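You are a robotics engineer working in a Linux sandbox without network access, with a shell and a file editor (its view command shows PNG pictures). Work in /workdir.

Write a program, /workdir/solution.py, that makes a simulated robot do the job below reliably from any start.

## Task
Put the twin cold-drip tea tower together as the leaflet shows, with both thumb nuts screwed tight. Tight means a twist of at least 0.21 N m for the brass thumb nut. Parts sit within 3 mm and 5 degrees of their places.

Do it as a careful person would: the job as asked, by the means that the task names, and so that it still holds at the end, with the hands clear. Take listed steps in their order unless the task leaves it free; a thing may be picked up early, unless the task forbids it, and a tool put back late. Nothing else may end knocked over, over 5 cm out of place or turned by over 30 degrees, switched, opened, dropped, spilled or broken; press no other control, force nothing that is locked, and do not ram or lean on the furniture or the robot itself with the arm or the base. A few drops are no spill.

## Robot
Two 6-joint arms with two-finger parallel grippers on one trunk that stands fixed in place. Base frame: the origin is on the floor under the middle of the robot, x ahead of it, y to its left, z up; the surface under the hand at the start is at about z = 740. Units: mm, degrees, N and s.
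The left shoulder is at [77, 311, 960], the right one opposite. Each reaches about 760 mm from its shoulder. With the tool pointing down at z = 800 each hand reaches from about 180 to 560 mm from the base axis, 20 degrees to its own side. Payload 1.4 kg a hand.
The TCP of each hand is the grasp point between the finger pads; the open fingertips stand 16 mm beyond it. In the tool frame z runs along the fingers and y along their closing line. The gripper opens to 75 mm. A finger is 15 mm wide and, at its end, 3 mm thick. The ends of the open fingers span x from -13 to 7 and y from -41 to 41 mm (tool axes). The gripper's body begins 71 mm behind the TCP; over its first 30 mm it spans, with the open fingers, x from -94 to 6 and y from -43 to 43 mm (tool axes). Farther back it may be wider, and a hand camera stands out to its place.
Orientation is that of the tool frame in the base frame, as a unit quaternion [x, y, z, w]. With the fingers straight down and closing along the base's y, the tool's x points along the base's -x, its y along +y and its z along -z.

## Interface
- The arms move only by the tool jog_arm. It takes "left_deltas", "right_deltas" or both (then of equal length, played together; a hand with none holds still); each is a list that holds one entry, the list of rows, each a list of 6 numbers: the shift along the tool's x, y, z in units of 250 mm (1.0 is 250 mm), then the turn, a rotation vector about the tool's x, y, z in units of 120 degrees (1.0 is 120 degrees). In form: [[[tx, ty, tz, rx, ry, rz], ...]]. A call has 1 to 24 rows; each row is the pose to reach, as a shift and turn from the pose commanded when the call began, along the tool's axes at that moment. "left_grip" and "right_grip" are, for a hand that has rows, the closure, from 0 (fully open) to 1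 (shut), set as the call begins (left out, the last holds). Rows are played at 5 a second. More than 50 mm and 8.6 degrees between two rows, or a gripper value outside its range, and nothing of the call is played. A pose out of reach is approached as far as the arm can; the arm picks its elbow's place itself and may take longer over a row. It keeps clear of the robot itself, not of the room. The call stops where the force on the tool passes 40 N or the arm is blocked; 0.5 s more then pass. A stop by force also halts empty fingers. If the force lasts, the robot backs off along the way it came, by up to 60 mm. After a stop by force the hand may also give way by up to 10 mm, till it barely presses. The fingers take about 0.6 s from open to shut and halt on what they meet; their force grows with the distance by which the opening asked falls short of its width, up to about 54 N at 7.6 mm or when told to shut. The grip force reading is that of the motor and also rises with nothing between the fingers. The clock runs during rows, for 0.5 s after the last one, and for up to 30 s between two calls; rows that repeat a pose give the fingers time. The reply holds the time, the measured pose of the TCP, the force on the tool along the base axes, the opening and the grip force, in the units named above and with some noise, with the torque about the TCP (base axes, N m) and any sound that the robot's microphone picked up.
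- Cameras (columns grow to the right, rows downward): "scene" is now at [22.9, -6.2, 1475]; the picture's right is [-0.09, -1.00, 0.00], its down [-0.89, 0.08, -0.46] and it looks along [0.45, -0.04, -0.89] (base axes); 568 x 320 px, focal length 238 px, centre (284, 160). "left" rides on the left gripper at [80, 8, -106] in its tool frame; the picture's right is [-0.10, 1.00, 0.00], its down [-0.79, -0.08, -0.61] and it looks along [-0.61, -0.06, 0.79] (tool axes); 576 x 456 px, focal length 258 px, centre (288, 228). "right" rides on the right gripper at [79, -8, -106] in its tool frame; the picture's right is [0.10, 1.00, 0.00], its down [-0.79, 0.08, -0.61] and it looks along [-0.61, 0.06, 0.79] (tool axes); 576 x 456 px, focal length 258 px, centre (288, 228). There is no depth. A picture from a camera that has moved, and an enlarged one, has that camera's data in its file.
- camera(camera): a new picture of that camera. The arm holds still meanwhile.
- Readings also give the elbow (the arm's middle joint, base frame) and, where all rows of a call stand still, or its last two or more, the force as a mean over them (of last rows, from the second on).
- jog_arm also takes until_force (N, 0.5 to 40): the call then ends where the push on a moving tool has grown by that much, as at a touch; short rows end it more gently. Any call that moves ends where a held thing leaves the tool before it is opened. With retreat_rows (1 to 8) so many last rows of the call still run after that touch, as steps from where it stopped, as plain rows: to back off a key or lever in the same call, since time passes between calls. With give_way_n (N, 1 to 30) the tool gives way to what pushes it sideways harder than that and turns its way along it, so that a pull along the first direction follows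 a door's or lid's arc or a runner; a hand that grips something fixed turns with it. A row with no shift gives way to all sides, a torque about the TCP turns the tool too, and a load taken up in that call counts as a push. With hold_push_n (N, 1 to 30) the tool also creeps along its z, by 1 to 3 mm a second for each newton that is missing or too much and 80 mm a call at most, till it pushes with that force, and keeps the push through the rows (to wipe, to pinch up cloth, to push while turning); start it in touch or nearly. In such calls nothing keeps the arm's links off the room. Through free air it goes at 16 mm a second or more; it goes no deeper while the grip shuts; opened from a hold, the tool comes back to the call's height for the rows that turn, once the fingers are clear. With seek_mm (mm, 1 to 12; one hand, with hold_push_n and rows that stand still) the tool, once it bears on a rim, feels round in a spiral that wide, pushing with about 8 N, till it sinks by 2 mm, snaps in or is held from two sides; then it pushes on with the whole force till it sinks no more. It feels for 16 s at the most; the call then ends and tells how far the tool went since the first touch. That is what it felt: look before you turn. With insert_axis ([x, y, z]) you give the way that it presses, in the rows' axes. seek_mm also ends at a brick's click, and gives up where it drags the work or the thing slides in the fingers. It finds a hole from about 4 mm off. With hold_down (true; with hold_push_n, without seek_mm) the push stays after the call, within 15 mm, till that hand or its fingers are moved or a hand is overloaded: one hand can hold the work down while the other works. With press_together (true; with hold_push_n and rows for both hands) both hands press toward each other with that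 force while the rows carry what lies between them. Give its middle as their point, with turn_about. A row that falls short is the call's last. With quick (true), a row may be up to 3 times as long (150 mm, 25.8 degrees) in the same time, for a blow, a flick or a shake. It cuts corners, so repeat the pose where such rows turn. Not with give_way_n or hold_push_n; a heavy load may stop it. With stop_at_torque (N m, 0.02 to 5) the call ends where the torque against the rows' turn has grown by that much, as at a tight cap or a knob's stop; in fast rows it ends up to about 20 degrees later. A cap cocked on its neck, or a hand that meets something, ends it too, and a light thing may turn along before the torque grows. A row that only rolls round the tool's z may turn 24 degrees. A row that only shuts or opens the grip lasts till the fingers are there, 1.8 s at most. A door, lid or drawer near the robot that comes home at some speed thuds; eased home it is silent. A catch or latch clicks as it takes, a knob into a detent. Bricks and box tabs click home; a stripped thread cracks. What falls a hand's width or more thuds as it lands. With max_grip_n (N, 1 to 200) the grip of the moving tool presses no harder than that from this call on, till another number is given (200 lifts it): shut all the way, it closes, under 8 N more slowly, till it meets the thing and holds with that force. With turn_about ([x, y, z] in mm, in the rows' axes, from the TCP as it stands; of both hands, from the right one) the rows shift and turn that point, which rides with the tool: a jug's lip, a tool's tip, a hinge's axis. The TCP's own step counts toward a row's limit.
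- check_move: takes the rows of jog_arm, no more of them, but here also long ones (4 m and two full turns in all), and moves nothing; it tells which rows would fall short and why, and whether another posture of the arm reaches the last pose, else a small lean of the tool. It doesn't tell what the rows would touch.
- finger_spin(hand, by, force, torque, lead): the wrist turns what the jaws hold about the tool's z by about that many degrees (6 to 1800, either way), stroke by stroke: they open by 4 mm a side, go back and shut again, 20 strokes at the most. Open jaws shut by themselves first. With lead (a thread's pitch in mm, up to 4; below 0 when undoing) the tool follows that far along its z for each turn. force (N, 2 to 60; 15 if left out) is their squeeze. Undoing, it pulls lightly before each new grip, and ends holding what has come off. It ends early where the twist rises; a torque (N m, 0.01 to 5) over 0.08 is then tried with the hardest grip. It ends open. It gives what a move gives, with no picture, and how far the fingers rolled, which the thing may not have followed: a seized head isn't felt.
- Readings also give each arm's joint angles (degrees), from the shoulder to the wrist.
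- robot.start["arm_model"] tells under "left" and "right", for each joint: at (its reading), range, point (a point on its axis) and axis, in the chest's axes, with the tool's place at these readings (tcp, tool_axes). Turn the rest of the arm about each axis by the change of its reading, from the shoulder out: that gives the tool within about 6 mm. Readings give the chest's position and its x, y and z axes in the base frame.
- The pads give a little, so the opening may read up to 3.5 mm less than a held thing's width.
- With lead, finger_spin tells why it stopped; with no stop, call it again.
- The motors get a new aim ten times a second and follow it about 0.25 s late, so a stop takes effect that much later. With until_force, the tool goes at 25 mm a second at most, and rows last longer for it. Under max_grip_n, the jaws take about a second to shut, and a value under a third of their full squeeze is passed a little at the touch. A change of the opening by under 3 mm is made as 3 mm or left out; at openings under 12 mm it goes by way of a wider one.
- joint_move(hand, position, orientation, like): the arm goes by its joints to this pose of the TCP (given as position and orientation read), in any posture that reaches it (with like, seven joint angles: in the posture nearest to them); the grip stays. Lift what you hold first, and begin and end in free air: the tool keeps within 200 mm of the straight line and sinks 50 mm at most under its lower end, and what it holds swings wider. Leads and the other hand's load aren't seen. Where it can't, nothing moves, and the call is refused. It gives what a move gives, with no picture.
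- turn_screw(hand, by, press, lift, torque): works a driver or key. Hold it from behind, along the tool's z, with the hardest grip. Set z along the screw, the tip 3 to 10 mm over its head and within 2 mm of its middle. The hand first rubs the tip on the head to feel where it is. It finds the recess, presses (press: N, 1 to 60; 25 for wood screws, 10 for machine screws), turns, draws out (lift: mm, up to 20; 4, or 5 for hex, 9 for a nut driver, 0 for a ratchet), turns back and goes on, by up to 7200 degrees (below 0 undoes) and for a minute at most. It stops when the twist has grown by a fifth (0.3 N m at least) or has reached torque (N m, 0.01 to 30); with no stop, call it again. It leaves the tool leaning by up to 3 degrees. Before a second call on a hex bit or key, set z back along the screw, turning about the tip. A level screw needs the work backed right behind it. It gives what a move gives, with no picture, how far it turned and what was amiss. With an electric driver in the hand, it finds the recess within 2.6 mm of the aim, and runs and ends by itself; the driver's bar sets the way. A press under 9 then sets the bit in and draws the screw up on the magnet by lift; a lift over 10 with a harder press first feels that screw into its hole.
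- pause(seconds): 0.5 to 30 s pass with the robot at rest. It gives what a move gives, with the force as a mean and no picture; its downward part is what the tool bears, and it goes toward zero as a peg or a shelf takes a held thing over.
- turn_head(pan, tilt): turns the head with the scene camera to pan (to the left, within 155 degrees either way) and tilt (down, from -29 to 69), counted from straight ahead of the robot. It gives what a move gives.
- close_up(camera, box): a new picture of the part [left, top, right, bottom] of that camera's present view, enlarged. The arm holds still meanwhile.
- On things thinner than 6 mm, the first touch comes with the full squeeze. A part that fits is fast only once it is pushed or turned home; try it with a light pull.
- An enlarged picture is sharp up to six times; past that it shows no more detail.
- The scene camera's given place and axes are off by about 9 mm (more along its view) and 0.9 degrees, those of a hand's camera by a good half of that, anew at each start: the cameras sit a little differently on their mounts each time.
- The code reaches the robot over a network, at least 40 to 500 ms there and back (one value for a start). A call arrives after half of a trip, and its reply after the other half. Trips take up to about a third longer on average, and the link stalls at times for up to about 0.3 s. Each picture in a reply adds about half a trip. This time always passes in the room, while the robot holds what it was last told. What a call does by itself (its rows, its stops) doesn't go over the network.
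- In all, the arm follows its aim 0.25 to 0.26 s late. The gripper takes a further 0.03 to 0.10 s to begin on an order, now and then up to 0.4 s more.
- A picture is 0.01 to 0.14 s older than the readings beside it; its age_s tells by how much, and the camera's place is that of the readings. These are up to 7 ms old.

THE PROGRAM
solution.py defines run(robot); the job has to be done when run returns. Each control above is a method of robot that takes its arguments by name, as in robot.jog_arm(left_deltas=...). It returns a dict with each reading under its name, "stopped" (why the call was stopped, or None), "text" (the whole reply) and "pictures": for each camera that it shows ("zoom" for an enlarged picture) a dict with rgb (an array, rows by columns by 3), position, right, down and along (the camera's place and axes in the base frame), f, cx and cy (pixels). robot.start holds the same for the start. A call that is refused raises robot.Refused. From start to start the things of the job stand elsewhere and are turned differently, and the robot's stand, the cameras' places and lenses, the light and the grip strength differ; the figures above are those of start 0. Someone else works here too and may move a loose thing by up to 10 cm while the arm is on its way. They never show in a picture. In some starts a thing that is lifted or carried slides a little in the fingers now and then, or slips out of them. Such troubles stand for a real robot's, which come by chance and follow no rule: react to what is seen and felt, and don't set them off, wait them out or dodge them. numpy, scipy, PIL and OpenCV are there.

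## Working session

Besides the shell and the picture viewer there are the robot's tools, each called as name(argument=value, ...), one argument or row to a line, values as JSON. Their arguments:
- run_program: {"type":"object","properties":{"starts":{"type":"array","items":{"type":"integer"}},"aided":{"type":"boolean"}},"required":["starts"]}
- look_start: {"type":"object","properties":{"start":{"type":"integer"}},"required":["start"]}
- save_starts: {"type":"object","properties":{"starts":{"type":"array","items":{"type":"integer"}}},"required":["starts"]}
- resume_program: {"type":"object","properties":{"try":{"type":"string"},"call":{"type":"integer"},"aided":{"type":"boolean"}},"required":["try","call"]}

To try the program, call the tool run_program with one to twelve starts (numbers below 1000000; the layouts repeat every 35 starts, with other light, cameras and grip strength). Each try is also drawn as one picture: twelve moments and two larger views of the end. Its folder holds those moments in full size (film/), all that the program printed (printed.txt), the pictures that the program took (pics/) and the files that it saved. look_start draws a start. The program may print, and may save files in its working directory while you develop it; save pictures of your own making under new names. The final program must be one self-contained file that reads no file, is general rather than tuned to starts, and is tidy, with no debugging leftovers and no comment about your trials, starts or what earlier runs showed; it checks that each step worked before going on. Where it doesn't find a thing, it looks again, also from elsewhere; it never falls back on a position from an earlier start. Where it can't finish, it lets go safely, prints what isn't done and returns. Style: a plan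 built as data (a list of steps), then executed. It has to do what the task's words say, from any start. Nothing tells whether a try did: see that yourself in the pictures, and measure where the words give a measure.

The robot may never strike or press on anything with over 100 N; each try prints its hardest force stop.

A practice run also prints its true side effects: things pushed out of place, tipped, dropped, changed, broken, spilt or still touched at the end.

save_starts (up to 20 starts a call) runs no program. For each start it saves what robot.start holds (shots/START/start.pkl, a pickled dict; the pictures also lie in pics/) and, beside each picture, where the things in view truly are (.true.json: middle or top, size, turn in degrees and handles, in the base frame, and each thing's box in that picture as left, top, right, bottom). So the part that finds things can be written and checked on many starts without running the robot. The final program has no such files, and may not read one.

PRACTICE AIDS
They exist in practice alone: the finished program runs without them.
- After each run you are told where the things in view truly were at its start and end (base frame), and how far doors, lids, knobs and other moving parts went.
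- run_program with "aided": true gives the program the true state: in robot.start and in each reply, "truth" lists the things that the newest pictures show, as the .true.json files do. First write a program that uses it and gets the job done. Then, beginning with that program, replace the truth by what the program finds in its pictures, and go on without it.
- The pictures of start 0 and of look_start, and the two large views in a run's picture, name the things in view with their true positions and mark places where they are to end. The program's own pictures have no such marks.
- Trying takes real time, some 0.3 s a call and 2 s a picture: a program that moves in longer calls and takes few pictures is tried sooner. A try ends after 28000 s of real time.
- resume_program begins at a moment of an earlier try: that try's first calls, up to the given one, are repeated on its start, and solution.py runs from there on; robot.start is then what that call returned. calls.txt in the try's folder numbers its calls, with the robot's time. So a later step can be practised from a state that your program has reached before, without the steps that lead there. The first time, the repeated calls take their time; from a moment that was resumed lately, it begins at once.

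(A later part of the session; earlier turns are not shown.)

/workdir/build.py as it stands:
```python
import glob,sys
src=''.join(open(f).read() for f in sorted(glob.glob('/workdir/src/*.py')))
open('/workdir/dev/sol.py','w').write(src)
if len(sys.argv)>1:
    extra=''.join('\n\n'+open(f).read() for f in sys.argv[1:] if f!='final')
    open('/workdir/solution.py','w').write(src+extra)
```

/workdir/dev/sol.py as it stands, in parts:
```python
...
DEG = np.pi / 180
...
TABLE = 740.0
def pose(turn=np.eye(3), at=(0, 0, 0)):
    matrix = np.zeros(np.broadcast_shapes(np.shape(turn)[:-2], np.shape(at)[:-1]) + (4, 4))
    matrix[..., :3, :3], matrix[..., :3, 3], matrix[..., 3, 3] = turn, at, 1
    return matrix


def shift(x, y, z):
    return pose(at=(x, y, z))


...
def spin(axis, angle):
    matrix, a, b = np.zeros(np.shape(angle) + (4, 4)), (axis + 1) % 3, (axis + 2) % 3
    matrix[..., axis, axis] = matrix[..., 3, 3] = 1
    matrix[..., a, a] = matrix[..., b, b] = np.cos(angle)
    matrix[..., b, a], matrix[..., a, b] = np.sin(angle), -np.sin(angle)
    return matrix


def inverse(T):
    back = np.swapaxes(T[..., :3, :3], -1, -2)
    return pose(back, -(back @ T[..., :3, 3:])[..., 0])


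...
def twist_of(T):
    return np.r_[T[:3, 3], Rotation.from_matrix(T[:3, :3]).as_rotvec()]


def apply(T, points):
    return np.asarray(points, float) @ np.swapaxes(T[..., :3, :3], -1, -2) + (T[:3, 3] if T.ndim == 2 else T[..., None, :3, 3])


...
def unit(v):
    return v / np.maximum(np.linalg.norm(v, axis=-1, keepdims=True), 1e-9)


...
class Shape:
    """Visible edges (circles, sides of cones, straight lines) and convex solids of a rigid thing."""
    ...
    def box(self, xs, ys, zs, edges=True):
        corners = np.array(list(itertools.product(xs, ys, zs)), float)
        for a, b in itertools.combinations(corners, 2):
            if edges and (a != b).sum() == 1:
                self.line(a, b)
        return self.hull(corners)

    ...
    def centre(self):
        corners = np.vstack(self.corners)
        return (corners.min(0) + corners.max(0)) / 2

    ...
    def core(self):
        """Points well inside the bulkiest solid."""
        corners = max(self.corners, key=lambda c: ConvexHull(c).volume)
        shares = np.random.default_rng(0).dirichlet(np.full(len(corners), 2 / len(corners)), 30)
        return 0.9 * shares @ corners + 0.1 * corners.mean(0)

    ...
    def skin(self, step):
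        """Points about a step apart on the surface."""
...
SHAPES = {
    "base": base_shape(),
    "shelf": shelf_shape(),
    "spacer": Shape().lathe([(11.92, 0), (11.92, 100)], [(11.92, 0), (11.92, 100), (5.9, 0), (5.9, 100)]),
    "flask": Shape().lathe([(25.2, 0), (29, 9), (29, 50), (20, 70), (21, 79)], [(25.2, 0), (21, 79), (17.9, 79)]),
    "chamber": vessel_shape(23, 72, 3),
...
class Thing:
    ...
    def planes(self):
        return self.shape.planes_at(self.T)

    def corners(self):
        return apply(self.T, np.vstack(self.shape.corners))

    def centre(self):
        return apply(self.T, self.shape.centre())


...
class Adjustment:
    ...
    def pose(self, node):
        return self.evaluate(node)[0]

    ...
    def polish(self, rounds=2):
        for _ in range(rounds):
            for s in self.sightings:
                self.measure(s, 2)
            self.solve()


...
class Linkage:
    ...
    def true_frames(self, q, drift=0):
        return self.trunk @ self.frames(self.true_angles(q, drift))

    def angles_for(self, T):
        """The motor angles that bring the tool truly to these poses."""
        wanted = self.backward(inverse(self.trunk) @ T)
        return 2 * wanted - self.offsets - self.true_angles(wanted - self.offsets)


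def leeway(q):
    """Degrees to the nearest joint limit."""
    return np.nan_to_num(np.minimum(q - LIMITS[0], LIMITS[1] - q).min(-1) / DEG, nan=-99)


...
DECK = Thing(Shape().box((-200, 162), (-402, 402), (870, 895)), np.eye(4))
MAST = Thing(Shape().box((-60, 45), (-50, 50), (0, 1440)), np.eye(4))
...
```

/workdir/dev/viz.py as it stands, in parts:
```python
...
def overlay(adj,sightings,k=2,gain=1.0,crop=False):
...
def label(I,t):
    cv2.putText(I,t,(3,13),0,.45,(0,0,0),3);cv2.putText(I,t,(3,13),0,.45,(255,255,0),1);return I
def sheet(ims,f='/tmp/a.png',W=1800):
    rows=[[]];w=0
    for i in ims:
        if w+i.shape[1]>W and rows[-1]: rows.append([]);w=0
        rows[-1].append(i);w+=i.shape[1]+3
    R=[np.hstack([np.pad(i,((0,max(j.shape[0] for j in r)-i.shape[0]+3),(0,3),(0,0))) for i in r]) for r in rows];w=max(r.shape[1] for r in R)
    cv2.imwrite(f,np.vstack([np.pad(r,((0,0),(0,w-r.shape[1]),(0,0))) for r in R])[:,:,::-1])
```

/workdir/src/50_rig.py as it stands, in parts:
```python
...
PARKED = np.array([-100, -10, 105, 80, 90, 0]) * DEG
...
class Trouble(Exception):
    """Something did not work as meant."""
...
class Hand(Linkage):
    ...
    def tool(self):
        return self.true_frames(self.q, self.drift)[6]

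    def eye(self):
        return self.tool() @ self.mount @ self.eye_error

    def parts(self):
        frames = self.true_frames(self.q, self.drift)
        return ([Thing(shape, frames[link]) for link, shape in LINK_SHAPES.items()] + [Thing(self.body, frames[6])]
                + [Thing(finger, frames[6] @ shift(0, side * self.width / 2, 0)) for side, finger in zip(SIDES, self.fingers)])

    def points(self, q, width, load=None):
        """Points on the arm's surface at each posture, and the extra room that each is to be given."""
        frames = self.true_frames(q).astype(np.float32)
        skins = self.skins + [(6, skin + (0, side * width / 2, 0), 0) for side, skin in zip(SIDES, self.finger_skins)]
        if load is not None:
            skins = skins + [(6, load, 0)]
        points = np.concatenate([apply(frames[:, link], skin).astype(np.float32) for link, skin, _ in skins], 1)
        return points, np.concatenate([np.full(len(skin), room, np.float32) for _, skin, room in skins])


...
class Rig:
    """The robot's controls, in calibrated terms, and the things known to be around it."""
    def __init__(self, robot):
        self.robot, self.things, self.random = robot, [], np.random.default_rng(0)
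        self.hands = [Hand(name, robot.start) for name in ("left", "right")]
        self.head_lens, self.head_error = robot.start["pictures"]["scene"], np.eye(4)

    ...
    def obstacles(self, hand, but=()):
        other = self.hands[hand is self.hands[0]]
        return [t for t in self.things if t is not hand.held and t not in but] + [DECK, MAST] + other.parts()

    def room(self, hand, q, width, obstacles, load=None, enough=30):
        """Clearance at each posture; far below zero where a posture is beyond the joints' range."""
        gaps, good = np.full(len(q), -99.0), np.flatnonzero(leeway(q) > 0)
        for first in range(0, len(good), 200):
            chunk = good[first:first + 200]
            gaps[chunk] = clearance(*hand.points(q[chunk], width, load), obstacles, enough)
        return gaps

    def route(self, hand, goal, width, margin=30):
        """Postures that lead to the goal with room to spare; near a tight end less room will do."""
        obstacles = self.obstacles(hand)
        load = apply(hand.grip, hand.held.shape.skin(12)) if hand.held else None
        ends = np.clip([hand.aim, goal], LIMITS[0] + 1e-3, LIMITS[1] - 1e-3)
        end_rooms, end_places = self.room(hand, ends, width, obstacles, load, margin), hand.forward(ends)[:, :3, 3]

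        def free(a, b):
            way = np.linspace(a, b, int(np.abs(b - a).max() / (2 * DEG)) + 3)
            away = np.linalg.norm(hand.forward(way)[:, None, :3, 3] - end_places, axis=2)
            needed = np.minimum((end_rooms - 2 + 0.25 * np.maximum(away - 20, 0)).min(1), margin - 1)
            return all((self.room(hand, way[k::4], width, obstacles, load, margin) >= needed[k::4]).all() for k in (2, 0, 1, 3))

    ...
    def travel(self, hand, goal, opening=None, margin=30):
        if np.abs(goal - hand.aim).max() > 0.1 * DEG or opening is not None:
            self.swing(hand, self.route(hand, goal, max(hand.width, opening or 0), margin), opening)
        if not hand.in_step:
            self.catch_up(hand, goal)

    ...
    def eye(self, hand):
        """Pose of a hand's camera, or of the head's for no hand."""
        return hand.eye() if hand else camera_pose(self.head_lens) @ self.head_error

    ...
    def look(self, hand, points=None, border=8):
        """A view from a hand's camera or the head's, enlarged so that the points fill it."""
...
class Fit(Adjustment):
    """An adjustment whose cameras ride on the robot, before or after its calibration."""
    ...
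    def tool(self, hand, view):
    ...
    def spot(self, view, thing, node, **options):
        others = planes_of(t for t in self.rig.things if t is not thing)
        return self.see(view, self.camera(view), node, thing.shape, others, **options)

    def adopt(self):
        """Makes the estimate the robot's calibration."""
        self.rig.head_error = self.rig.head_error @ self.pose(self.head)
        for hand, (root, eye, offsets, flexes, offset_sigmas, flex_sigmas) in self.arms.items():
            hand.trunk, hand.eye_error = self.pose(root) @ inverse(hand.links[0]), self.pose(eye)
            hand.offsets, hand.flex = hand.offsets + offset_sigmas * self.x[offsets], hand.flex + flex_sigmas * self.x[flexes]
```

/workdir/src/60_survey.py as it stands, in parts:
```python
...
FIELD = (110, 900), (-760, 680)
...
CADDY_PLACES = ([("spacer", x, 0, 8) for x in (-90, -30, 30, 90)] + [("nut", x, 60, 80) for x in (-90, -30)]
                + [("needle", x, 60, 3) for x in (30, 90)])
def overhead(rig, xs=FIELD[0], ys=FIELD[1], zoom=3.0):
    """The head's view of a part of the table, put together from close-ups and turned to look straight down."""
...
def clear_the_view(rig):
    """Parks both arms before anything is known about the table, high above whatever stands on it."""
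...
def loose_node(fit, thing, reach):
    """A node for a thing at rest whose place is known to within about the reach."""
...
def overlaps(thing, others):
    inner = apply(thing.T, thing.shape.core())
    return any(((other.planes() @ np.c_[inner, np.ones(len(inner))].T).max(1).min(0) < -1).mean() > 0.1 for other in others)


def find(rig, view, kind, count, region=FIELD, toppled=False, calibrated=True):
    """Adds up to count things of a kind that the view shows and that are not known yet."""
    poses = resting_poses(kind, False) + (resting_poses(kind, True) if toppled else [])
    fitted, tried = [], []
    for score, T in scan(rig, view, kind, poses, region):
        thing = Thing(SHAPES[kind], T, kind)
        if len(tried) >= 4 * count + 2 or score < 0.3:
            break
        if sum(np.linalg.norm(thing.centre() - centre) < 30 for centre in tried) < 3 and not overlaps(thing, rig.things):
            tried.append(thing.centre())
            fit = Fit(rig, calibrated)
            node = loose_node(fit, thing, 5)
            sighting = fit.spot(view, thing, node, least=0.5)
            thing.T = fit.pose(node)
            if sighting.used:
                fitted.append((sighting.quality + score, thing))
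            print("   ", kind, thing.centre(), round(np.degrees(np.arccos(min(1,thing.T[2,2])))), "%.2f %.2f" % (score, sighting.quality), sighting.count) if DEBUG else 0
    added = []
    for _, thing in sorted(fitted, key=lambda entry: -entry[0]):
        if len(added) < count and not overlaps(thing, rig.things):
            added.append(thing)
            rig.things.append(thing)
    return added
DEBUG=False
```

View /tmp/a.png

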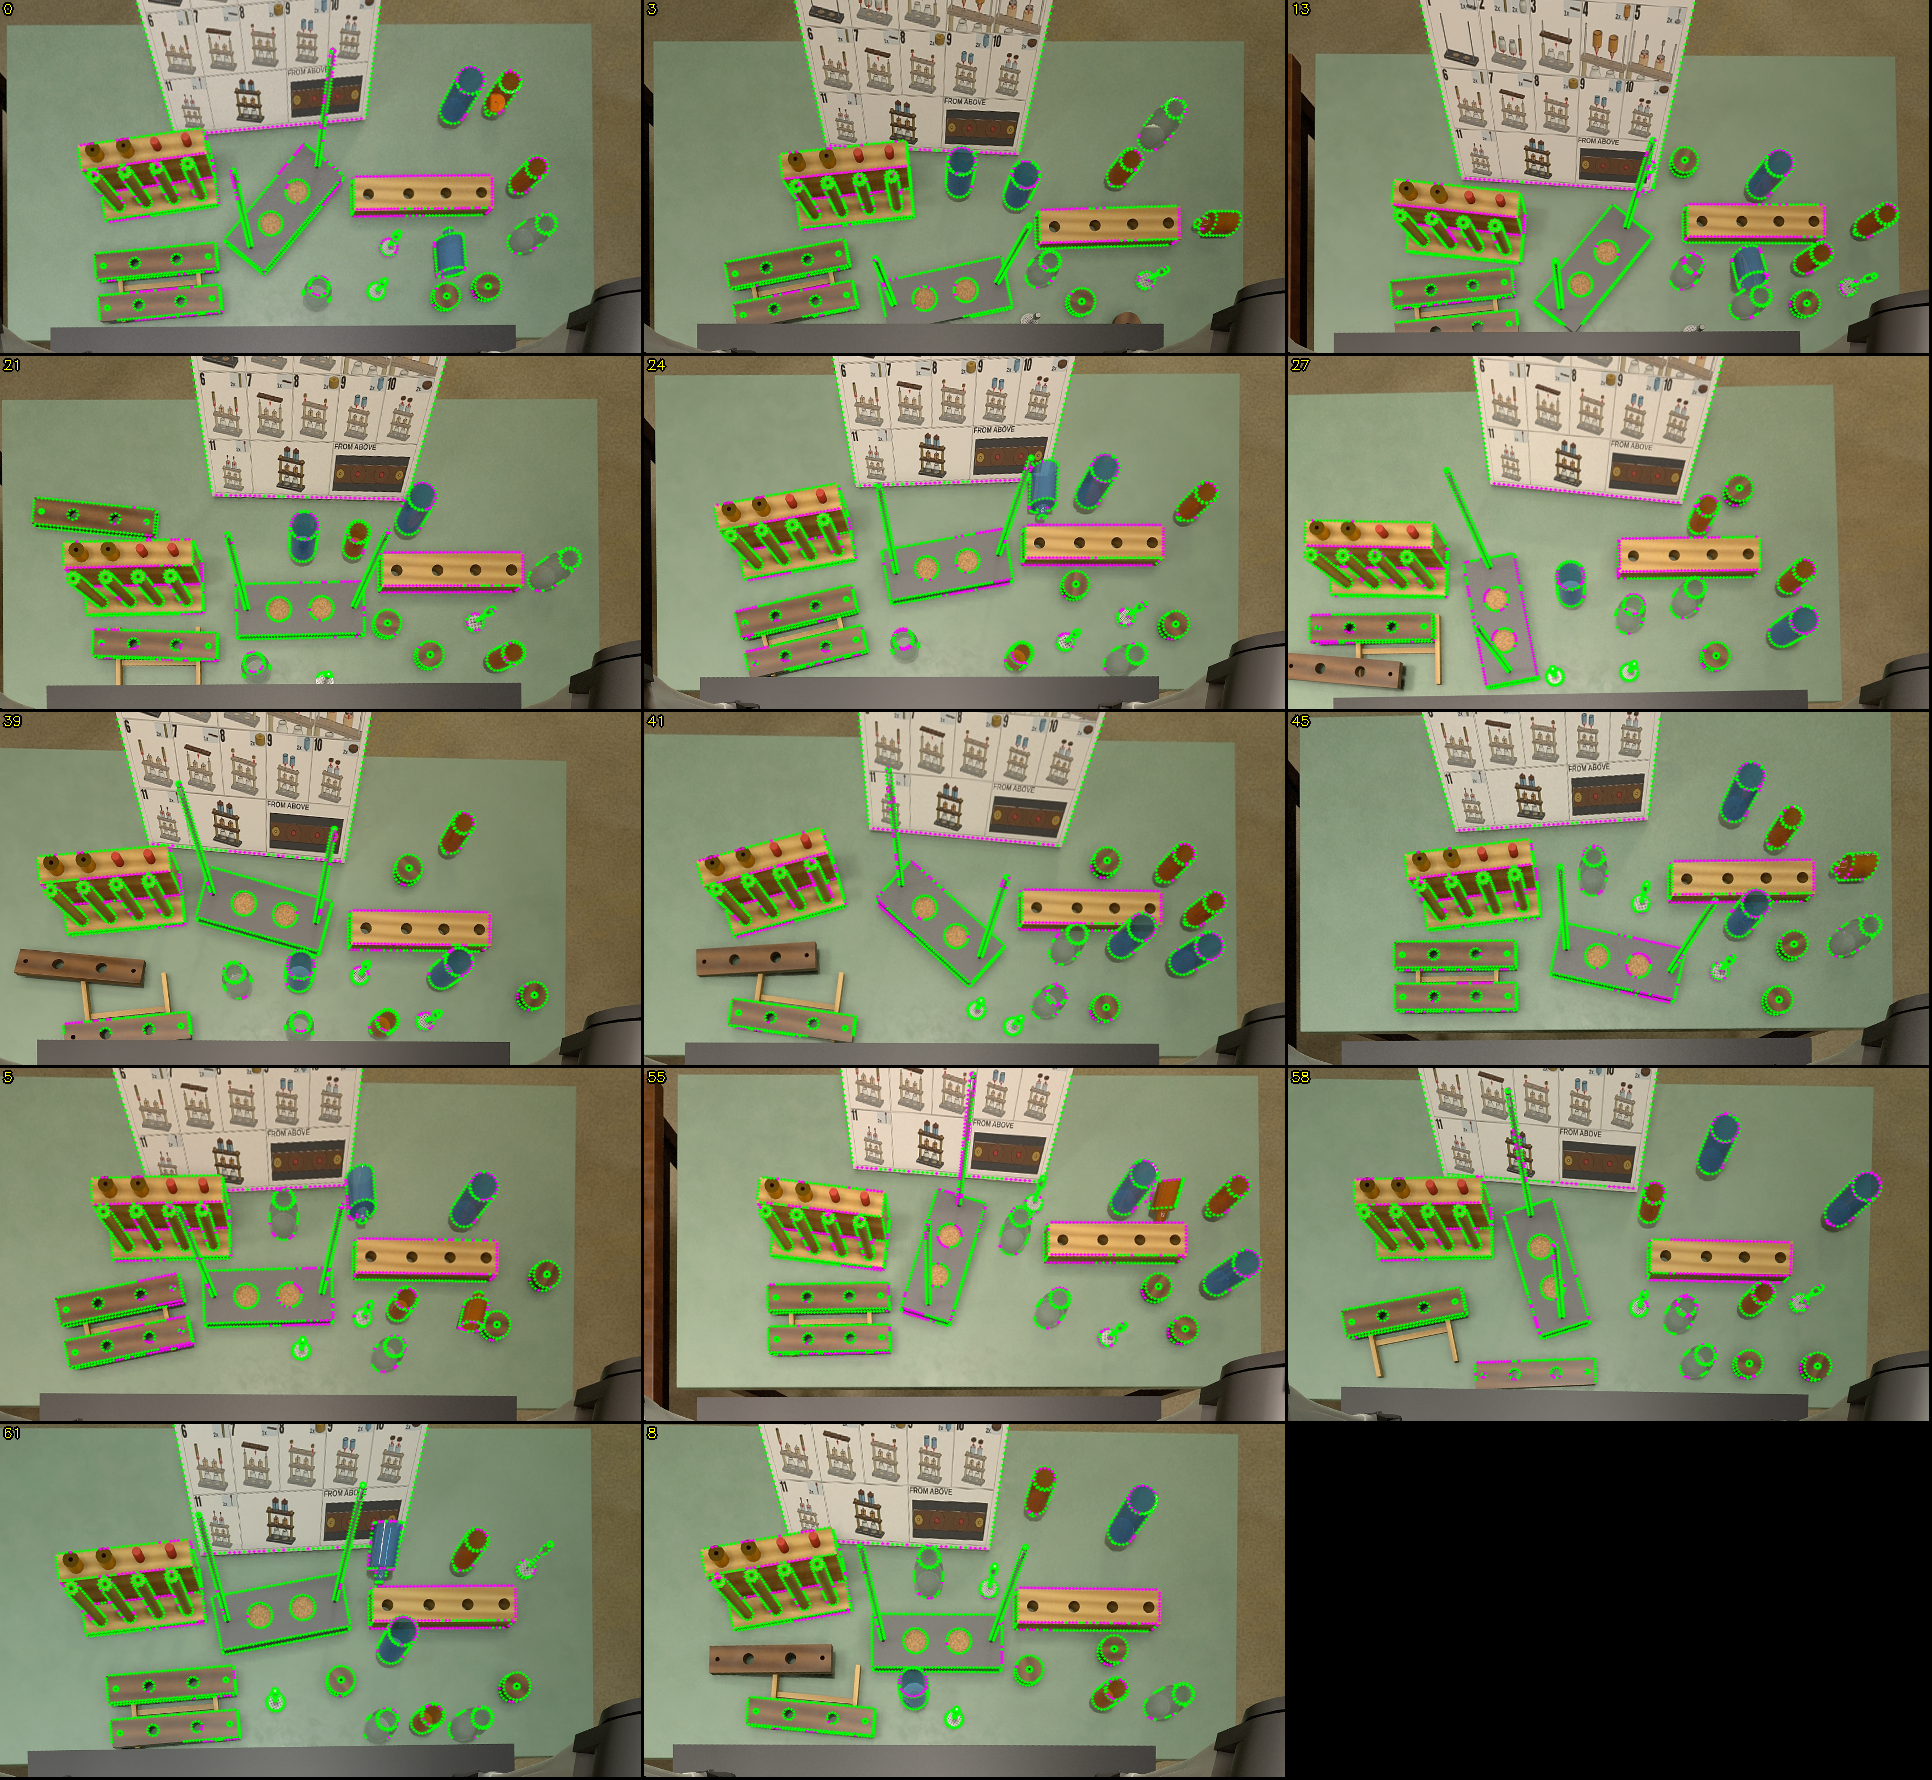

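```bash
cd /workdir && cat dev/e6.py dev/rig0.py | cut -c1-220; cat runs/009_start11/out.txt | head -40; cat dev/r6.py
```

```text
def run(robot):
    g=Rig(robot); h='right'
    def sh(T,d): T=T.copy(); T[:3,3]+=d; return T
    def jm(U):
        g.call('joint_move',hand=h,position=list(U[:3,3]),orientation=list(Rot.from_matrix(U[:3,:3]).as_quat())); g.cmd[h]=U
    Z=np.array([0,0,1.]);Y=np.array([0,1.,0])
    try:
        T=g.cmd[h].copy(); T[2,3]=1060; g.line(h,T)
        T=tool((520,-380,1000),-10,50)
        for name,ds in (('20,20,10,0,0',[20*Z,20*Z,10*Z,0*Z,0*Z]),('10,20,10,0,0',[10*Z,20*Z,10*Z,0*Z,0*Z]),('5,10,15,20,10,0,0',[a*Z for a in (5,10,15,20,10,0,0)]),('0,20,20,10,0,0',[a*Z for a in (0,20,20,10,0,0)]),('40
            jm(sh(T,60*Z));jm(T);out=[str((g.T(h)[:3,3]-T[:3,3]).round(1))]
            for it in range(5):
                g.rows(h,[sh(T,d) for d in ds]);out.append(str((g.T(h)[:3,3]-T[:3,3]).round(1)))
            print('Q',name,' '.join(out),g.r[h+'_contact_force'])
    finally: g.save()
import pickle,time,os,builtins
_f=open('out.txt','w')
def print(*a): builtins.print(*a,file=_f,flush=True)
class Rig:
    def __init__(s,robot):
        s.robot=robot; s.r=robot.start; s.log=[('start',{},s.strip(s.r))]
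        s.cmd={h:read_T(s.r,h) for h in SIDE}; s.t0=time.time()
    def strip(s,r):
        d=dict(r); d['pictures']={k:{a:b for a,b in v.items() if a!='rgb'} for k,v in r.get('pictures',{}).items()}; return d
    def call(s,name,**kw):
        t=time.time(); r=getattr(s.robot,name)(**kw)
        s.log.append((name,kw,s.strip(r)))
        if 'left_position' in r: s.r=r
        print(len(s.log)-1,name,'t',r.get('t'),'real %.1f'%(time.time()-t),r['stopped'],list(r.get('pictures',{})))
        return r
    def save(s): pickle.dump(s.log,open('log.pkl','wb'))
    def T(s,h): return read_T(s.r,h)
    def rows(s,h,poses,**kw):
        while poses:
            part,poses=poses[:24],poses[24:]
            B=inv(s.cmd[h]); rows=[]
            for P in part:
                D=B@P; rows.append([float(x) for x in (*(D[:3,3]/250),*(Rot.from_matrix(D[:3,:3]).as_rotvec(degrees=True)/120))])
            r=s.call('jog_arm',**{h+'_deltas':[rows]},**kw)
            s.cmd[h]=part[-1]
            if r['stopped']: s.cmd[h]=s.T(h); break
        return r
    def line(s,h,T,step=40,turn=7,hold=0,**kw):
        A=s.cmd[h]; v=Rot.from_matrix(A[:3,:3].T@T[:3,:3]).as_rotvec()
        n=int(max(1,np.ceil(np.linalg.norm(T[:3,3]-A[:3,3])/step),np.ceil(np.degrees(np.linalg.norm(v))/turn)))
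        P=[pose(A[:3,:3]@Rot.from_rotvec(v*k/n).as_matrix(),A[:3,3]+(T[:3,3]-A[:3,3])*k/n) for k in range(1,n+1)]
        return s.rows(h,P+[T]*hold,**kw)
    def joints(s,h,T,hold=0,**kw):
        a,b=ik(h,s.cmd[h]),ik(h,T); assert margin(b)>0,('unreachable',T)
        for n in range(1,200):
            P=[fk(h,a+(b-a)*k/n) for k in range(n+1)]
            if all(np.linalg.norm(x[:3,3]-y[:3,3])<45 and Rot.from_matrix(x[:3,:3].T@y[:3,:3]).magnitude()<np.radians(8) for x,y in zip(P,P[1:])): break
        r=s.rows(h,P[1:]+[T]*hold,**kw)
        s.err(h); return r
    def err(s,h):
        M=s.T(h); C=s.cmd[h]
        print('   err',(M[:3,3]-C[:3,3]).round(1),Rot.from_matrix(M[:3,:3]@C[:3,:3].T).as_rotvec(degrees=True).round(2),'dq',np.degrees(read_q(s.r,h)-ik(h,C)).round(2),'F',s.r[h+'_contact_force'],s.r[h+'_moment'])
1 jog_arm t 1.1 real 0.9 None []
2 joint_move t 2.5 real 1.2 None []
3 joint_move t 3.7 real 1.0 None []
4 jog_arm t 5.5 real 1.3 None []
5 jog_arm t 7.3 real 1.4 None []
6 jog_arm t 9.0 real 1.0 None []
7 jog_arm t 10.8 real 1.1 None []
8 jog_arm t 12.6 real 1.7 None []
Q 20,20,10,0,0 [ 0.8 -1.5  3. ] [ 0.3 -1.1  2.3] [ 0.7 -0.2  3.1] [-1.5  0.3  0.1] [-1.2 -0.2  3.6] [-0.6 -1.   4.4] [-5.6, 1.2, -0.7]
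9 joint_move t 13.7 real 1.1 None []
10 joint_move t 14.8 real 1.2 None []
11 jog_arm t 16.6 real 1.7 None []
12 jog_arm t 18.4 real 1.4 None []
13 jog_arm t 20.1 real 1.2 None []
14 jog_arm t 21.9 real 1.5 None []
15 jog_arm t 23.7 real 1.6 None []
Q 10,20,10,0,0 [0.7 0.8 1.9] [-0.9  0.4  0.3] [ 0.5 -0.2  2.3] [0.2 0.6 1.2] [0.3 0.1 2.5] [-1.7 -0.3  0.1] [1.1, 0.5, -0.4]
16 joint_move t 24.9 real 1.2 None []
17 joint_move t 26.1 real 1.2 None []
18 jog_arm t 28.2 real 1.6 None []
19 jog_arm t 30.4 real 2.0 None []
20 jog_arm t 32.6 real 1.5 None []
21 jog_arm t 34.8 real 2.3 None []
22 jog_arm t 37.0 real 1.6 None []
Q 5,10,15,20,10,0,0 [ 0.7 -1.2  3.1] [-0.7  0.4  1.4] [ 0.  -0.9  3.3] [ 0.  -0.3  2.6] [0.9 0.  3.5] [-0.4 -1.   1.7] [-0.4, 0.9, 2.1]
23 joint_move t 38.1 real 0.7 None []
24 joint_move t 39.3 real 1.1 None []
25 jog_arm t 41.3 real 1.4 None []
26 jog_arm t 43.2 real 1.5 None []
27 jog_arm t 45.3 real 1.2 None []
28 jog_arm t 47.3 real 1.7 None []
29 jog_arm t 49.3 real 1.3 None []
Q 0,20,20,10,0,0 [0.  0.1 2.5] [-0.7  0.4  1.8] [-1.5  0.6  1.5] [-2.8  0.5  1.3] [-1.1  0.5  3.8] [-1.9 -0.1  1.5] [0.3, -0.5, 0.9]
30 joint_move t 50.4 real 0.6 None []
31 joint_move t 51.5 real 0.8 None []
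32 jog_arm t 52.9 real 1.1 None []
33 jog_arm t 54.3 real 1.5 None []
34 jog_arm t 55.7 real 1.5 None []
35 jog_arm t 57.1 real 1.2 None []
36 jog_arm t 58.4 real 1.2 None []
from dims import *
from fit4 import calib
import kin,os
def pictures(run,s=11):
    log,pics=load(run);L={h:calib(s,h) for h in kin.SIDE};P={}
    for p in pics:
        h=p['cam']
        if h=='scene': p['T']=kin.cam_T(p)
        else:
            q=L[h].backward(kin.cam_T(p)@inverse(L[h].given));p['tool']=L[h].true_frames(q,np.sign(q[0]-kin.read_q(p['prev'],h)[0]))[6];p['T']=p['tool']@L[h].mount
        P[int(os.path.basename(p['file'])[:3])]=p
    return P,L
def proj(p,X):
    v=(X-p['T'][:3,3])@p['T'][:3,:3];return v[...,:2]/v[...,2:]*p['f']+[p['cx']-.5,p['cy']-.5]
def rect(p,O,U,V,ur,vr,k=6,gain=1.3,gamma=.8):
    us=np.arange(ur[0],ur[1],1/k);vs=np.arange(vr[1],vr[0],-1/k)
    X=np.array(O)+us[None,:,None]*np.array(U)+vs[:,None,None]*np.array(V);uv=proj(p,X).astype(np.float32)
    I=cv2.remap(img(p),uv[...,0],uv[...,1],cv2.INTER_CUBIC);I=np.clip(255*(I/255.)**gamma*gain,0,255).astype(np.uint8);g=5 if k>2.5 else 10 if k>1.5 else 50
    for u in range(int(ur[0]),int(ur[1])):
        for v in range(int(vr[0]),int(vr[1])):
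            if u%g==0 and v%g==0: cv2.circle(I,(int((u-ur[0])*k),int((vr[1]-v)*k)),1,(255,255,0) if u%(2*g)==0 and v%(2*g)==0 else (255,0,255),-1)
    for u in range(int(ur[0]),int(ur[1])):
        if u%10==0 and (k>3 or u%(2*g)==0): cv2.putText(I,str(u),(int((u-ur[0])*k)-8,12),0,.4,(255,255,255))
    for v in range(int(vr[0]),int(vr[1])):
        if v%10==0 and (k>2 or v%(2*g)==0): cv2.putText(I,str(v),(0,int((vr[1]-v)*k)+4),0,.4,(255,255,255))
    return I
def side(p,O,ur,vr,k=6,**kw):
    d=np.array(O)-p['T'][:3,3];U=np.array([d[1],-d[0],0])/np.hypot(*d[:2]);return rect(p,O,U,[0,0,1],ur,vr,k,**kw)
if __name__=='__main__':
    P,L=pictures('/workdir/runs/006_start11')
    sheet([side(P[10],(469,-304,740),(-35,35),(-12,92),5),side(P[15],(451,-410,740),(-30,30),(-12,92),5),side(P[20],(359,-369,740),(-25,25),(-12,92),5),side(P[25],(744,-342,740),(-35,35),(-8,100),5),side(P[36],(477.9,-129,960),(-12,12),(0,50),11),
          side(P[53],(567.5,296,810),(-22,22),(-5,35),9),side(P[48],(565,236,810),(-15,15),(-5,35),9),rect(P[45],(508,298,848),(1,0,0),(0,1,0),(-16,16),(-16,16),11),rect(P[27],(337,-469,759),(1,0,0),(0,1,0),(-35,35),(-35,35),5)],W=1700)
```

```bash
cd /workdir && cat > src/65_calibration.py <<'E'


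# ---------------------------------------------------------------------------- calibration

UNSURVEYED = Thing(Shape().box(*FIELD, (TABLE, TABLE + 100)), np.eye(4))


def viewpoints(rig, hand, target, distances, margin, count=2500):
    """Postures with room around them from which a hand's camera has the target just above the fingers."""
    forward = unit(rig.random.normal(size=(count, 3)))
    forward[:, 2] = -np.abs(forward[:, 2])
    right = unit(np.cross(forward, rig.random.normal(size=(count, 3))))
    places = target - forward * rig.random.uniform(*distances, (count, 1))
    cameras = pose(np.stack([right, np.cross(forward, right), forward], -1), places) @ spin(0, -12 * DEG)
    q = hand.angles_for(cameras @ inverse(hand.mount @ hand.eye_error))
    q = q[leeway(q) > 8][:300]
    return q[rig.room(hand, q, hand.width, rig.obstacles(hand), hand.load(), margin) >= margin - 0.1]


def tour(q, count, start):
    """Some of the postures that differ most from each other, in a short order."""
    chosen = [q[np.linalg.norm(q - q.mean(0), axis=1).argmax()]]
    while len(chosen) < count:
        chosen.append(q[np.linalg.norm((q[:, None] - chosen) / q.std(0) ** 0.5, axis=2).min(1).argmax()])
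    for _ in range(count):
        start = chosen.pop(np.abs(chosen - start).max(1).argmin())
        yield start


def calibrate(rig, survey):
    """Finds the errors of the joints and of the three cameras from many views of the tower's base."""
    base, fit = rig.base, Fit(rig, calibrated=False)
    node = loose_node(fit, base, 25)
    fit.spot(survey, base, node)
    for hand in rig.hands:
        postures = viewpoints(rig, hand, apply(base.T, (0, 0, 90)), (260, 430), 55, 5000)
        if len(postures) < 12:
            raise Trouble(f"the {hand.name} hand cannot look at the base")
        seen = 0
        for q in tour(postures, 9, hand.aim):
            rig.travel(hand, q, margin=50)
            seen += fit.spot(rig.look(hand, base.corners(), 45), base, node, least=0.45).used
        rig.travel(hand, PARKED, margin=50)
        if seen < 6:
            raise Trouble(f"the {hand.name} hand's camera could not be calibrated")
    fit.polish()
    fit.adopt()
    base.T = fit.pose(node)
    return fit
E
python3 - <<'E'
p='/workdir/src/50_rig.py';s=open(p).read()
s=s.replace('''    def points(self, q, width, load=None):''','''    def load(self):
        return apply(self.grip, self.held.shape.skin(12)) if self.held else None

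    def points(self, q, width, load=None):''')
s=s.replace('''        obstacles = self.obstacles(hand)
        load = apply(hand.grip, hand.held.shape.skin(12)) if hand.held else None
''','''        obstacles, load = self.obstacles(hand), hand.load()
''')
s=s.replace("self.robot, self.things, self.random = robot, [], np.random.default_rng(0)","self.robot, self.things, self.fences, self.base, self.random = robot, [], [], None, np.random.default_rng(0)")
s=s.replace("+ [DECK, MAST] + other.parts()","+ self.fences + [DECK, MAST] + other.parts()")
open(p,'w').write(s)
p='/workdir/src/60_survey.py';s=open(p).read()
s=s.replace('''    inner = apply(thing.T, thing.shape.core())
    return any(((other.planes() @ np.c_[inner, np.ones(len(inner))].T).max(1).min(0) < -1).mean() > 0.1 for other in others)''','''    inner = np.c_[apply(thing.T, thing.shape.core()), np.ones(len(thing.shape.core()))]
    return any(((other.planes() @ inner.T).max(1).min(0) < -1).mean() > 0.1
               or other.kind == thing.kind and np.linalg.norm(other.centre() - thing.centre()) < 25 for other in others)''')
s=s.replace('''            print("   ", kind, thing.centre(), round(np.degrees(np.arccos(min(1,thing.T[2,2])))), "%.2f %.2f" % (score, sighting.quality), sighting.count) if DEBUG else 0
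''','').replace("DEBUG=False\n","")
open(p,'w').write(s)
E
cat > dev/harness.py <<'E'
import pickle,time,os,builtins,sys,traceback,glob
sys.path[:0]=['/workdir/dev','/workdir']
import viz
np.set_printoptions(precision=2,suppress=True,linewidth=200)
_f=open('out.txt','w');T0=time.time();cv2.setNumThreads(1)
def print(*a): builtins.print(*a,file=_f,flush=True)
def tw(T): return twist_of(T)/[1,1,1,DEG,DEG,DEG]
class Spy:
    def __init__(s,robot): s.r=robot;s.start=robot.start;s.Refused=robot.Refused;s.log=[('start',{},s.strip(robot.start))];s.n=0;s.t=robot.start.get('t',0);s.truth=robot.start.get('truth',[]);s.pic=None
    def strip(s,r):
        d=dict(r); d['pictures']={k:{a:b for a,b in v.items() if a!='rgb'} for k,v in r.get('pictures',{}).items()}; return d
    def __getattr__(s,name):
        def f(**kw):
            s.n+=1;r=getattr(s.r,name)(**kw);s.log.append((name,kw,s.strip(r)));s.t=r.get('t',s.t)
            if r.get('truth'): s.truth=r['truth']
            if r.get('stopped'): print('   STOP',s.n,name,r['stopped'])
            return r
        return f
    def save(s): pickle.dump(s.log,open('log.pkl','wb'))
    def stamp(s): return '[#%d t%.0f real%.0f]'%(s.n,s.t,time.time()-T0)
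HAND_STATE='q aim drift width in_step trunk offsets flex eye_error grip'.split()
def checkpoint(rig,tag,**extra):
    spy=rig.robot;idx=lambda t:rig.things.index(t) if t in rig.things else None
    st=dict(start=spy.start,t=spy.t,n=spy.n,head_lens=rig.head_lens,head_error=rig.head_error,base=idx(rig.base),extra=extra,
        things=[{k:v for k,v in t.__dict__.items() if k!='shape'} for t in rig.things],hands=[dict({k:getattr(h,k) for k in HAND_STATE},held=idx(h.held)) for h in rig.hands])
    pickle.dump(st,open('ck_%04d.pkl'%spy.n,'wb'));print('CK',tag,spy.stamp())
def restore(spy,path):
    st=pickle.load(open(path,'rb'));spy.start=st['start'];spy.n=st['n'];rig=Rig(spy);rig.head_lens,rig.head_error=st['head_lens'],st['head_error']
    for d in st['things']:
        t=Thing(SHAPES[d['kind']],d['T'],d['kind']);t.__dict__.update(d);rig.things.append(t)
    rig.base=rig.things[st['base']]
    for h,d in zip(rig.hands,st['hands']): h.__dict__.update(d);h.held=None if d['held'] is None else rig.things[d['held']]
    return rig,st['extra']
def begin(robot):
    spy=Spy(robot)
    if robot.start.get('t',0.5)==0 and robot.start.get('pictures'): return Rig(spy),None
    return restore(spy,open('/workdir/dev/resume.txt').read().strip())
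def shots(fit,name,k=1,W=1800):
    views=list(dict.fromkeys(s.view for s in fit.sightings))
    if views: viz.sheet([viz.label(viz.overlay(fit,[s for s in fit.sightings if s.view is v],k),' '.join('%.2f'%s.quality for s in fit.sightings if s.view is v)) for v in views],name,W)
def keep_view(rig,v,name):
    pickle.dump(dict(rgb=v.rgb,f=v.f,centre=v.centre,eye=rig.eye(v.hand)@v.turn,tools=[h.tool() for h in rig.hands],frames=[h.true_frames(h.q,h.drift) for h in rig.hands],widths=[h.width for h in rig.hands]),open(name+'.pkl','wb'))
E
cat > dev/x2.py <<'E'
def run(robot):
    rig,_=begin(robot);spy=rig.robot
    try:
        clear_the_view(rig);v=overhead(rig);print(spy.stamp())
        for k in('leaflet','base'): a=find(rig,v,k,1,calibrated=False)
        rig.base=a[0];rig.fences=[UNSURVEYED];print(spy.stamp(),tw(rig.base.T))
        fit=calibrate(rig,v);shots(fit,'calib.jpg',.6);print(spy.stamp(),[round(s.quality,2) for s in fit.sightings],tw(rig.base.T),'head',tw(rig.head_error))
        for h in rig.hands: print(h.name,h.offsets/DEG,tw(h.trunk@h.links[0]),tw(h.eye_error),h.flex/DEG)
        rig.things=[rig.base];v=overhead(rig)
        for k,n in(('leaflet',1),('caddy',1),('rack',1),('shelf',2),('tank',2),('chamber',2),('lid',2),('filter',2),('flask',2)):
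            a=find(rig,v,k,n,toppled=k in('tank','chamber'))
            if k=='caddy' and a: rig.things+=[Thing(SHAPES[k],a[0].T@shift(*p),k) for k,*p in CADDY_PLACES]
        tr=robot.start['truth']
        for t in tr:
            k=t['name'].split()[-1];d=min([u.centre()-t['centre'] for u in rig.things if u.kind==k]+[np.ones(3)*999],key=np.linalg.norm);print('  ',k,t['centre'],d)
        rig.fences=[];checkpoint(rig,'surveyed')
    except Exception: print(traceback.format_exc())
    finally: spy.save()
E
python3 build.py dev/harness.py dev/x2.py
```

```text
(no output)
```

run_program(
  starts=[11,0],
  aided=true,
)

```text
start 11: the program ran to its end; ended at 17 s after 12 calls; force stops 0; side effects: none; picture: runs/012_start11/film.png
truly, at the start (base frame, mm): slate tower base middle [472.0, -17.0, 872.0], turned 93.0 degrees; walnut shelf middle [336.0, 320.0, 758.0], turned -94.0 degrees; walnut shelf middle [425.0, 314.0, 758.0], turned -94.0 degrees; bamboo spacer middle [510.0, 358.0, 798.0], turned -92.0 degrees; bamboo spacer middle [505.0, 238.0, 798.0], turned -92.0 degrees; glass flask middle [595.0, -150.0, 779.0], turned 27.0 degrees; amber leaf chamber middle [451.0, -410.0, 776.0], turned 167.0 degrees; steel filter middle [359.0, -369.0, 774.0], turned -171.0 degrees; blue water tank middle [617.0, 42.0, 786.0], turned -75.0 degrees; walnut lid middle [337.0, -469.0, 749.0], turned -88.0 degrees; bamboo spacer middle [508.0, 298.0, 798.0], turned -92.0 degrees; bamboo spacer middle [503.0, 178.0, 798.0], turned -92.0 degrees; glass flask middle [469.0, -304.0, 779.0], turned 23.0 degrees; amber leaf chamber middle [653.0, -497.0, 776.0], turned -156.0 degrees; steel filter middle [310.0, -233.0, 774.0], turned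 -118.0 degrees; blue water tank middle [744.0, -342.0, 786.0], turned 68.0 degrees
truly, at the end (base frame, mm): slate tower base middle [472.0, -17.0, 872.0], turned 93.0 degrees; walnut shelf middle [336.0, 320.0, 758.0], turned -94.0 degrees; walnut shelf middle [425.0, 314.0, 758.0], turned -94.0 degrees; bamboo spacer middle [510.0, 358.0, 798.0], turned -92.0 degrees; bamboo spacer middle [505.0, 238.0, 798.0], turned -92.0 degrees; glass flask middle [595.0, -150.0, 779.0], turned 27.0 degrees; amber leaf chamber middle [451.0, -410.0, 776.0], turned 167.0 degrees; steel filter middle [359.0, -369.0, 774.0], turned -171.0 degrees; blue water tank middle [617.0, 42.0, 786.0], turned -75.0 degrees; walnut lid middle [337.0, -469.0, 749.0], turned -88.0 degrees; bamboo spacer middle [508.0, 298.0, 798.0], turned -92.0 degrees; bamboo spacer middle [503.0, 178.0, 798.0], turned -92.0 degrees; glass flask middle [469.0, -304.0, 779.0], turned 23.0 degrees; amber leaf chamber middle [653.0, -497.0, 776.0], turned -156.0 degrees; steel filter middle [310.0, -233.0, 774.0], turned -118.0 degrees; blue water tank middle [744.0, -342.0, 786.0], turned 68.0 degrees

start 0: the program ran to its end; ended at 18 s after 15 calls; force stops 0; side effects: none; picture: runs/012_start0/film.png
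truly, at the start (base frame, mm): slate tower base middle [440.0, -2.0, 872.0], turned -40.0 degrees; walnut shelf middle [234.0, 265.0, 758.0], turned -85.0 degrees; walnut shelf middle [324.0, 273.0, 758.0], turned -85.0 degrees; bamboo spacer middle [451.0, 358.0, 798.0], turned -82.0 degrees; bamboo spacer middle [467.0, 239.0, 798.0], turned -82.0 degrees; glass flask middle [250.0, -71.0, 779.0], turned -9.0 degrees; amber leaf chamber middle [662.0, -458.0, 776.0], turned -46.0 degrees; steel filter middle [360.0, -232.0, 774.0], turned 120.0 degrees; blue water tank middle [647.0, -367.0, 786.0], turned 55.0 degrees; walnut lid middle [248.0, -352.0, 749.0], turned 17.0 degrees; drip needle middle [526.0, 247.0, 790.0], turned -82.0 degrees; bamboo spacer middle [459.0, 299.0, 798.0], turned -82.0 degrees; bamboo spacer middle [474.0, 180.0, 798.0], turned -82.0 degrees; glass flask middle [372.0, -522.0, 779.0], turned 97.0 degrees; amber leaf chamber middle [489.0, -510.0, 776.0], turned 68.0 degrees; steel filter middle [264.0, -204.0, 774.0], turned 105.0 degrees
truly, at the end (base frame, mm): slate tower base middle [440.0, -2.0, 872.0], turned -40.0 degrees; walnut shelf middle [234.0, 265.0, 758.0], turned -85.0 degrees; walnut shelf middle [324.0, 273.0, 758.0], turned -85.0 degrees; bamboo spacer middle [451.0, 358.0, 798.0], turned -82.0 degrees; bamboo spacer middle [467.0, 239.0, 798.0], turned -82.0 degrees; glass flask middle [250.0, -71.0, 779.0], turned -9.0 degrees; amber leaf chamber middle [662.0, -458.0, 776.0], turned -46.0 degrees; steel filter middle [360.0, -232.0, 774.0], turned 120.0 degrees; blue water tank middle [647.0, -367.0, 786.0], turned 55.0 degrees; walnut lid middle [248.0, -352.0, 749.0], turned 17.0 degrees; drip needle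 middle [526.0, 247.0, 790.0], turned -82.0 degrees; bamboo spacer middle [459.0, 299.0, 798.0], turned -82.0 degrees; bamboo spacer middle [474.0, 180.0, 798.0], turned -82.0 degrees; glass flask middle [372.0, -522.0, 779.0], turned 97.0 degrees; amber leaf chamber middle [489.0, -510.0, 776.0], turned 68.0 degrees; steel filter middle [264.0, -204.0, 774.0], turned 105.0 degrees
```

```bash
cd /workdir && cat runs/012_start*/out.txt
```

```text
[#15 t14 real11]
[#15 t14 real14] [432.    -0.33 740.     0.     0.   140.79]
Traceback (most recent call last):
  File "solution.py", line 1178, in run
    fit=calibrate(rig,v);shots(fit,'calib.jpg',.6);print(spy.stamp(),[round(s.quality,2) for s in fit.sightings],tw(rig.base.T),'head',tw(rig.head_error))
  File "solution.py", line 1114, in calibrate
    raise Trouble(f"the {hand.name} hand cannot look at the base")
<run_path>.Trouble: the left hand cannot look at the base

[#12 t14 real11]
[#12 t14 real13] [492.21 -23.93 740.     0.     0.    92.02]
Traceback (most recent call last):
  File "solution.py", line 1178, in run
    fit=calibrate(rig,v);shots(fit,'calib.jpg',.6);print(spy.stamp(),[round(s.quality,2) for s in fit.sightings],tw(rig.base.T),'head',tw(rig.head_error))
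  File "solution.py", line 1114, in calibrate
    raise Trouble(f"the {hand.name} hand cannot look at the base")
<run_path>.Trouble: the left hand cannot look at the base
```

```bash
cd /workdir && python3 -c "
from PIL import Image
im=Image.open('runs/012_start11/film.png');print(im.size)
w,h=im.size;im.crop((0,int(h*.55),w,h)).save('/tmp/a.png')
print(Image.open('runs/012_start11/film/11_17s.png').size if 0 else '')"; ls runs/012_start11/film
```

```text
(1280, 1000)

00_0s.png
01_0s.png
02_7s.png
03_7s.png
04_7s.png
05_13s.png
06_13s.png
07_15s.png
08_15s.png
09_15s.png
10_17s.png
11_17s.png
```

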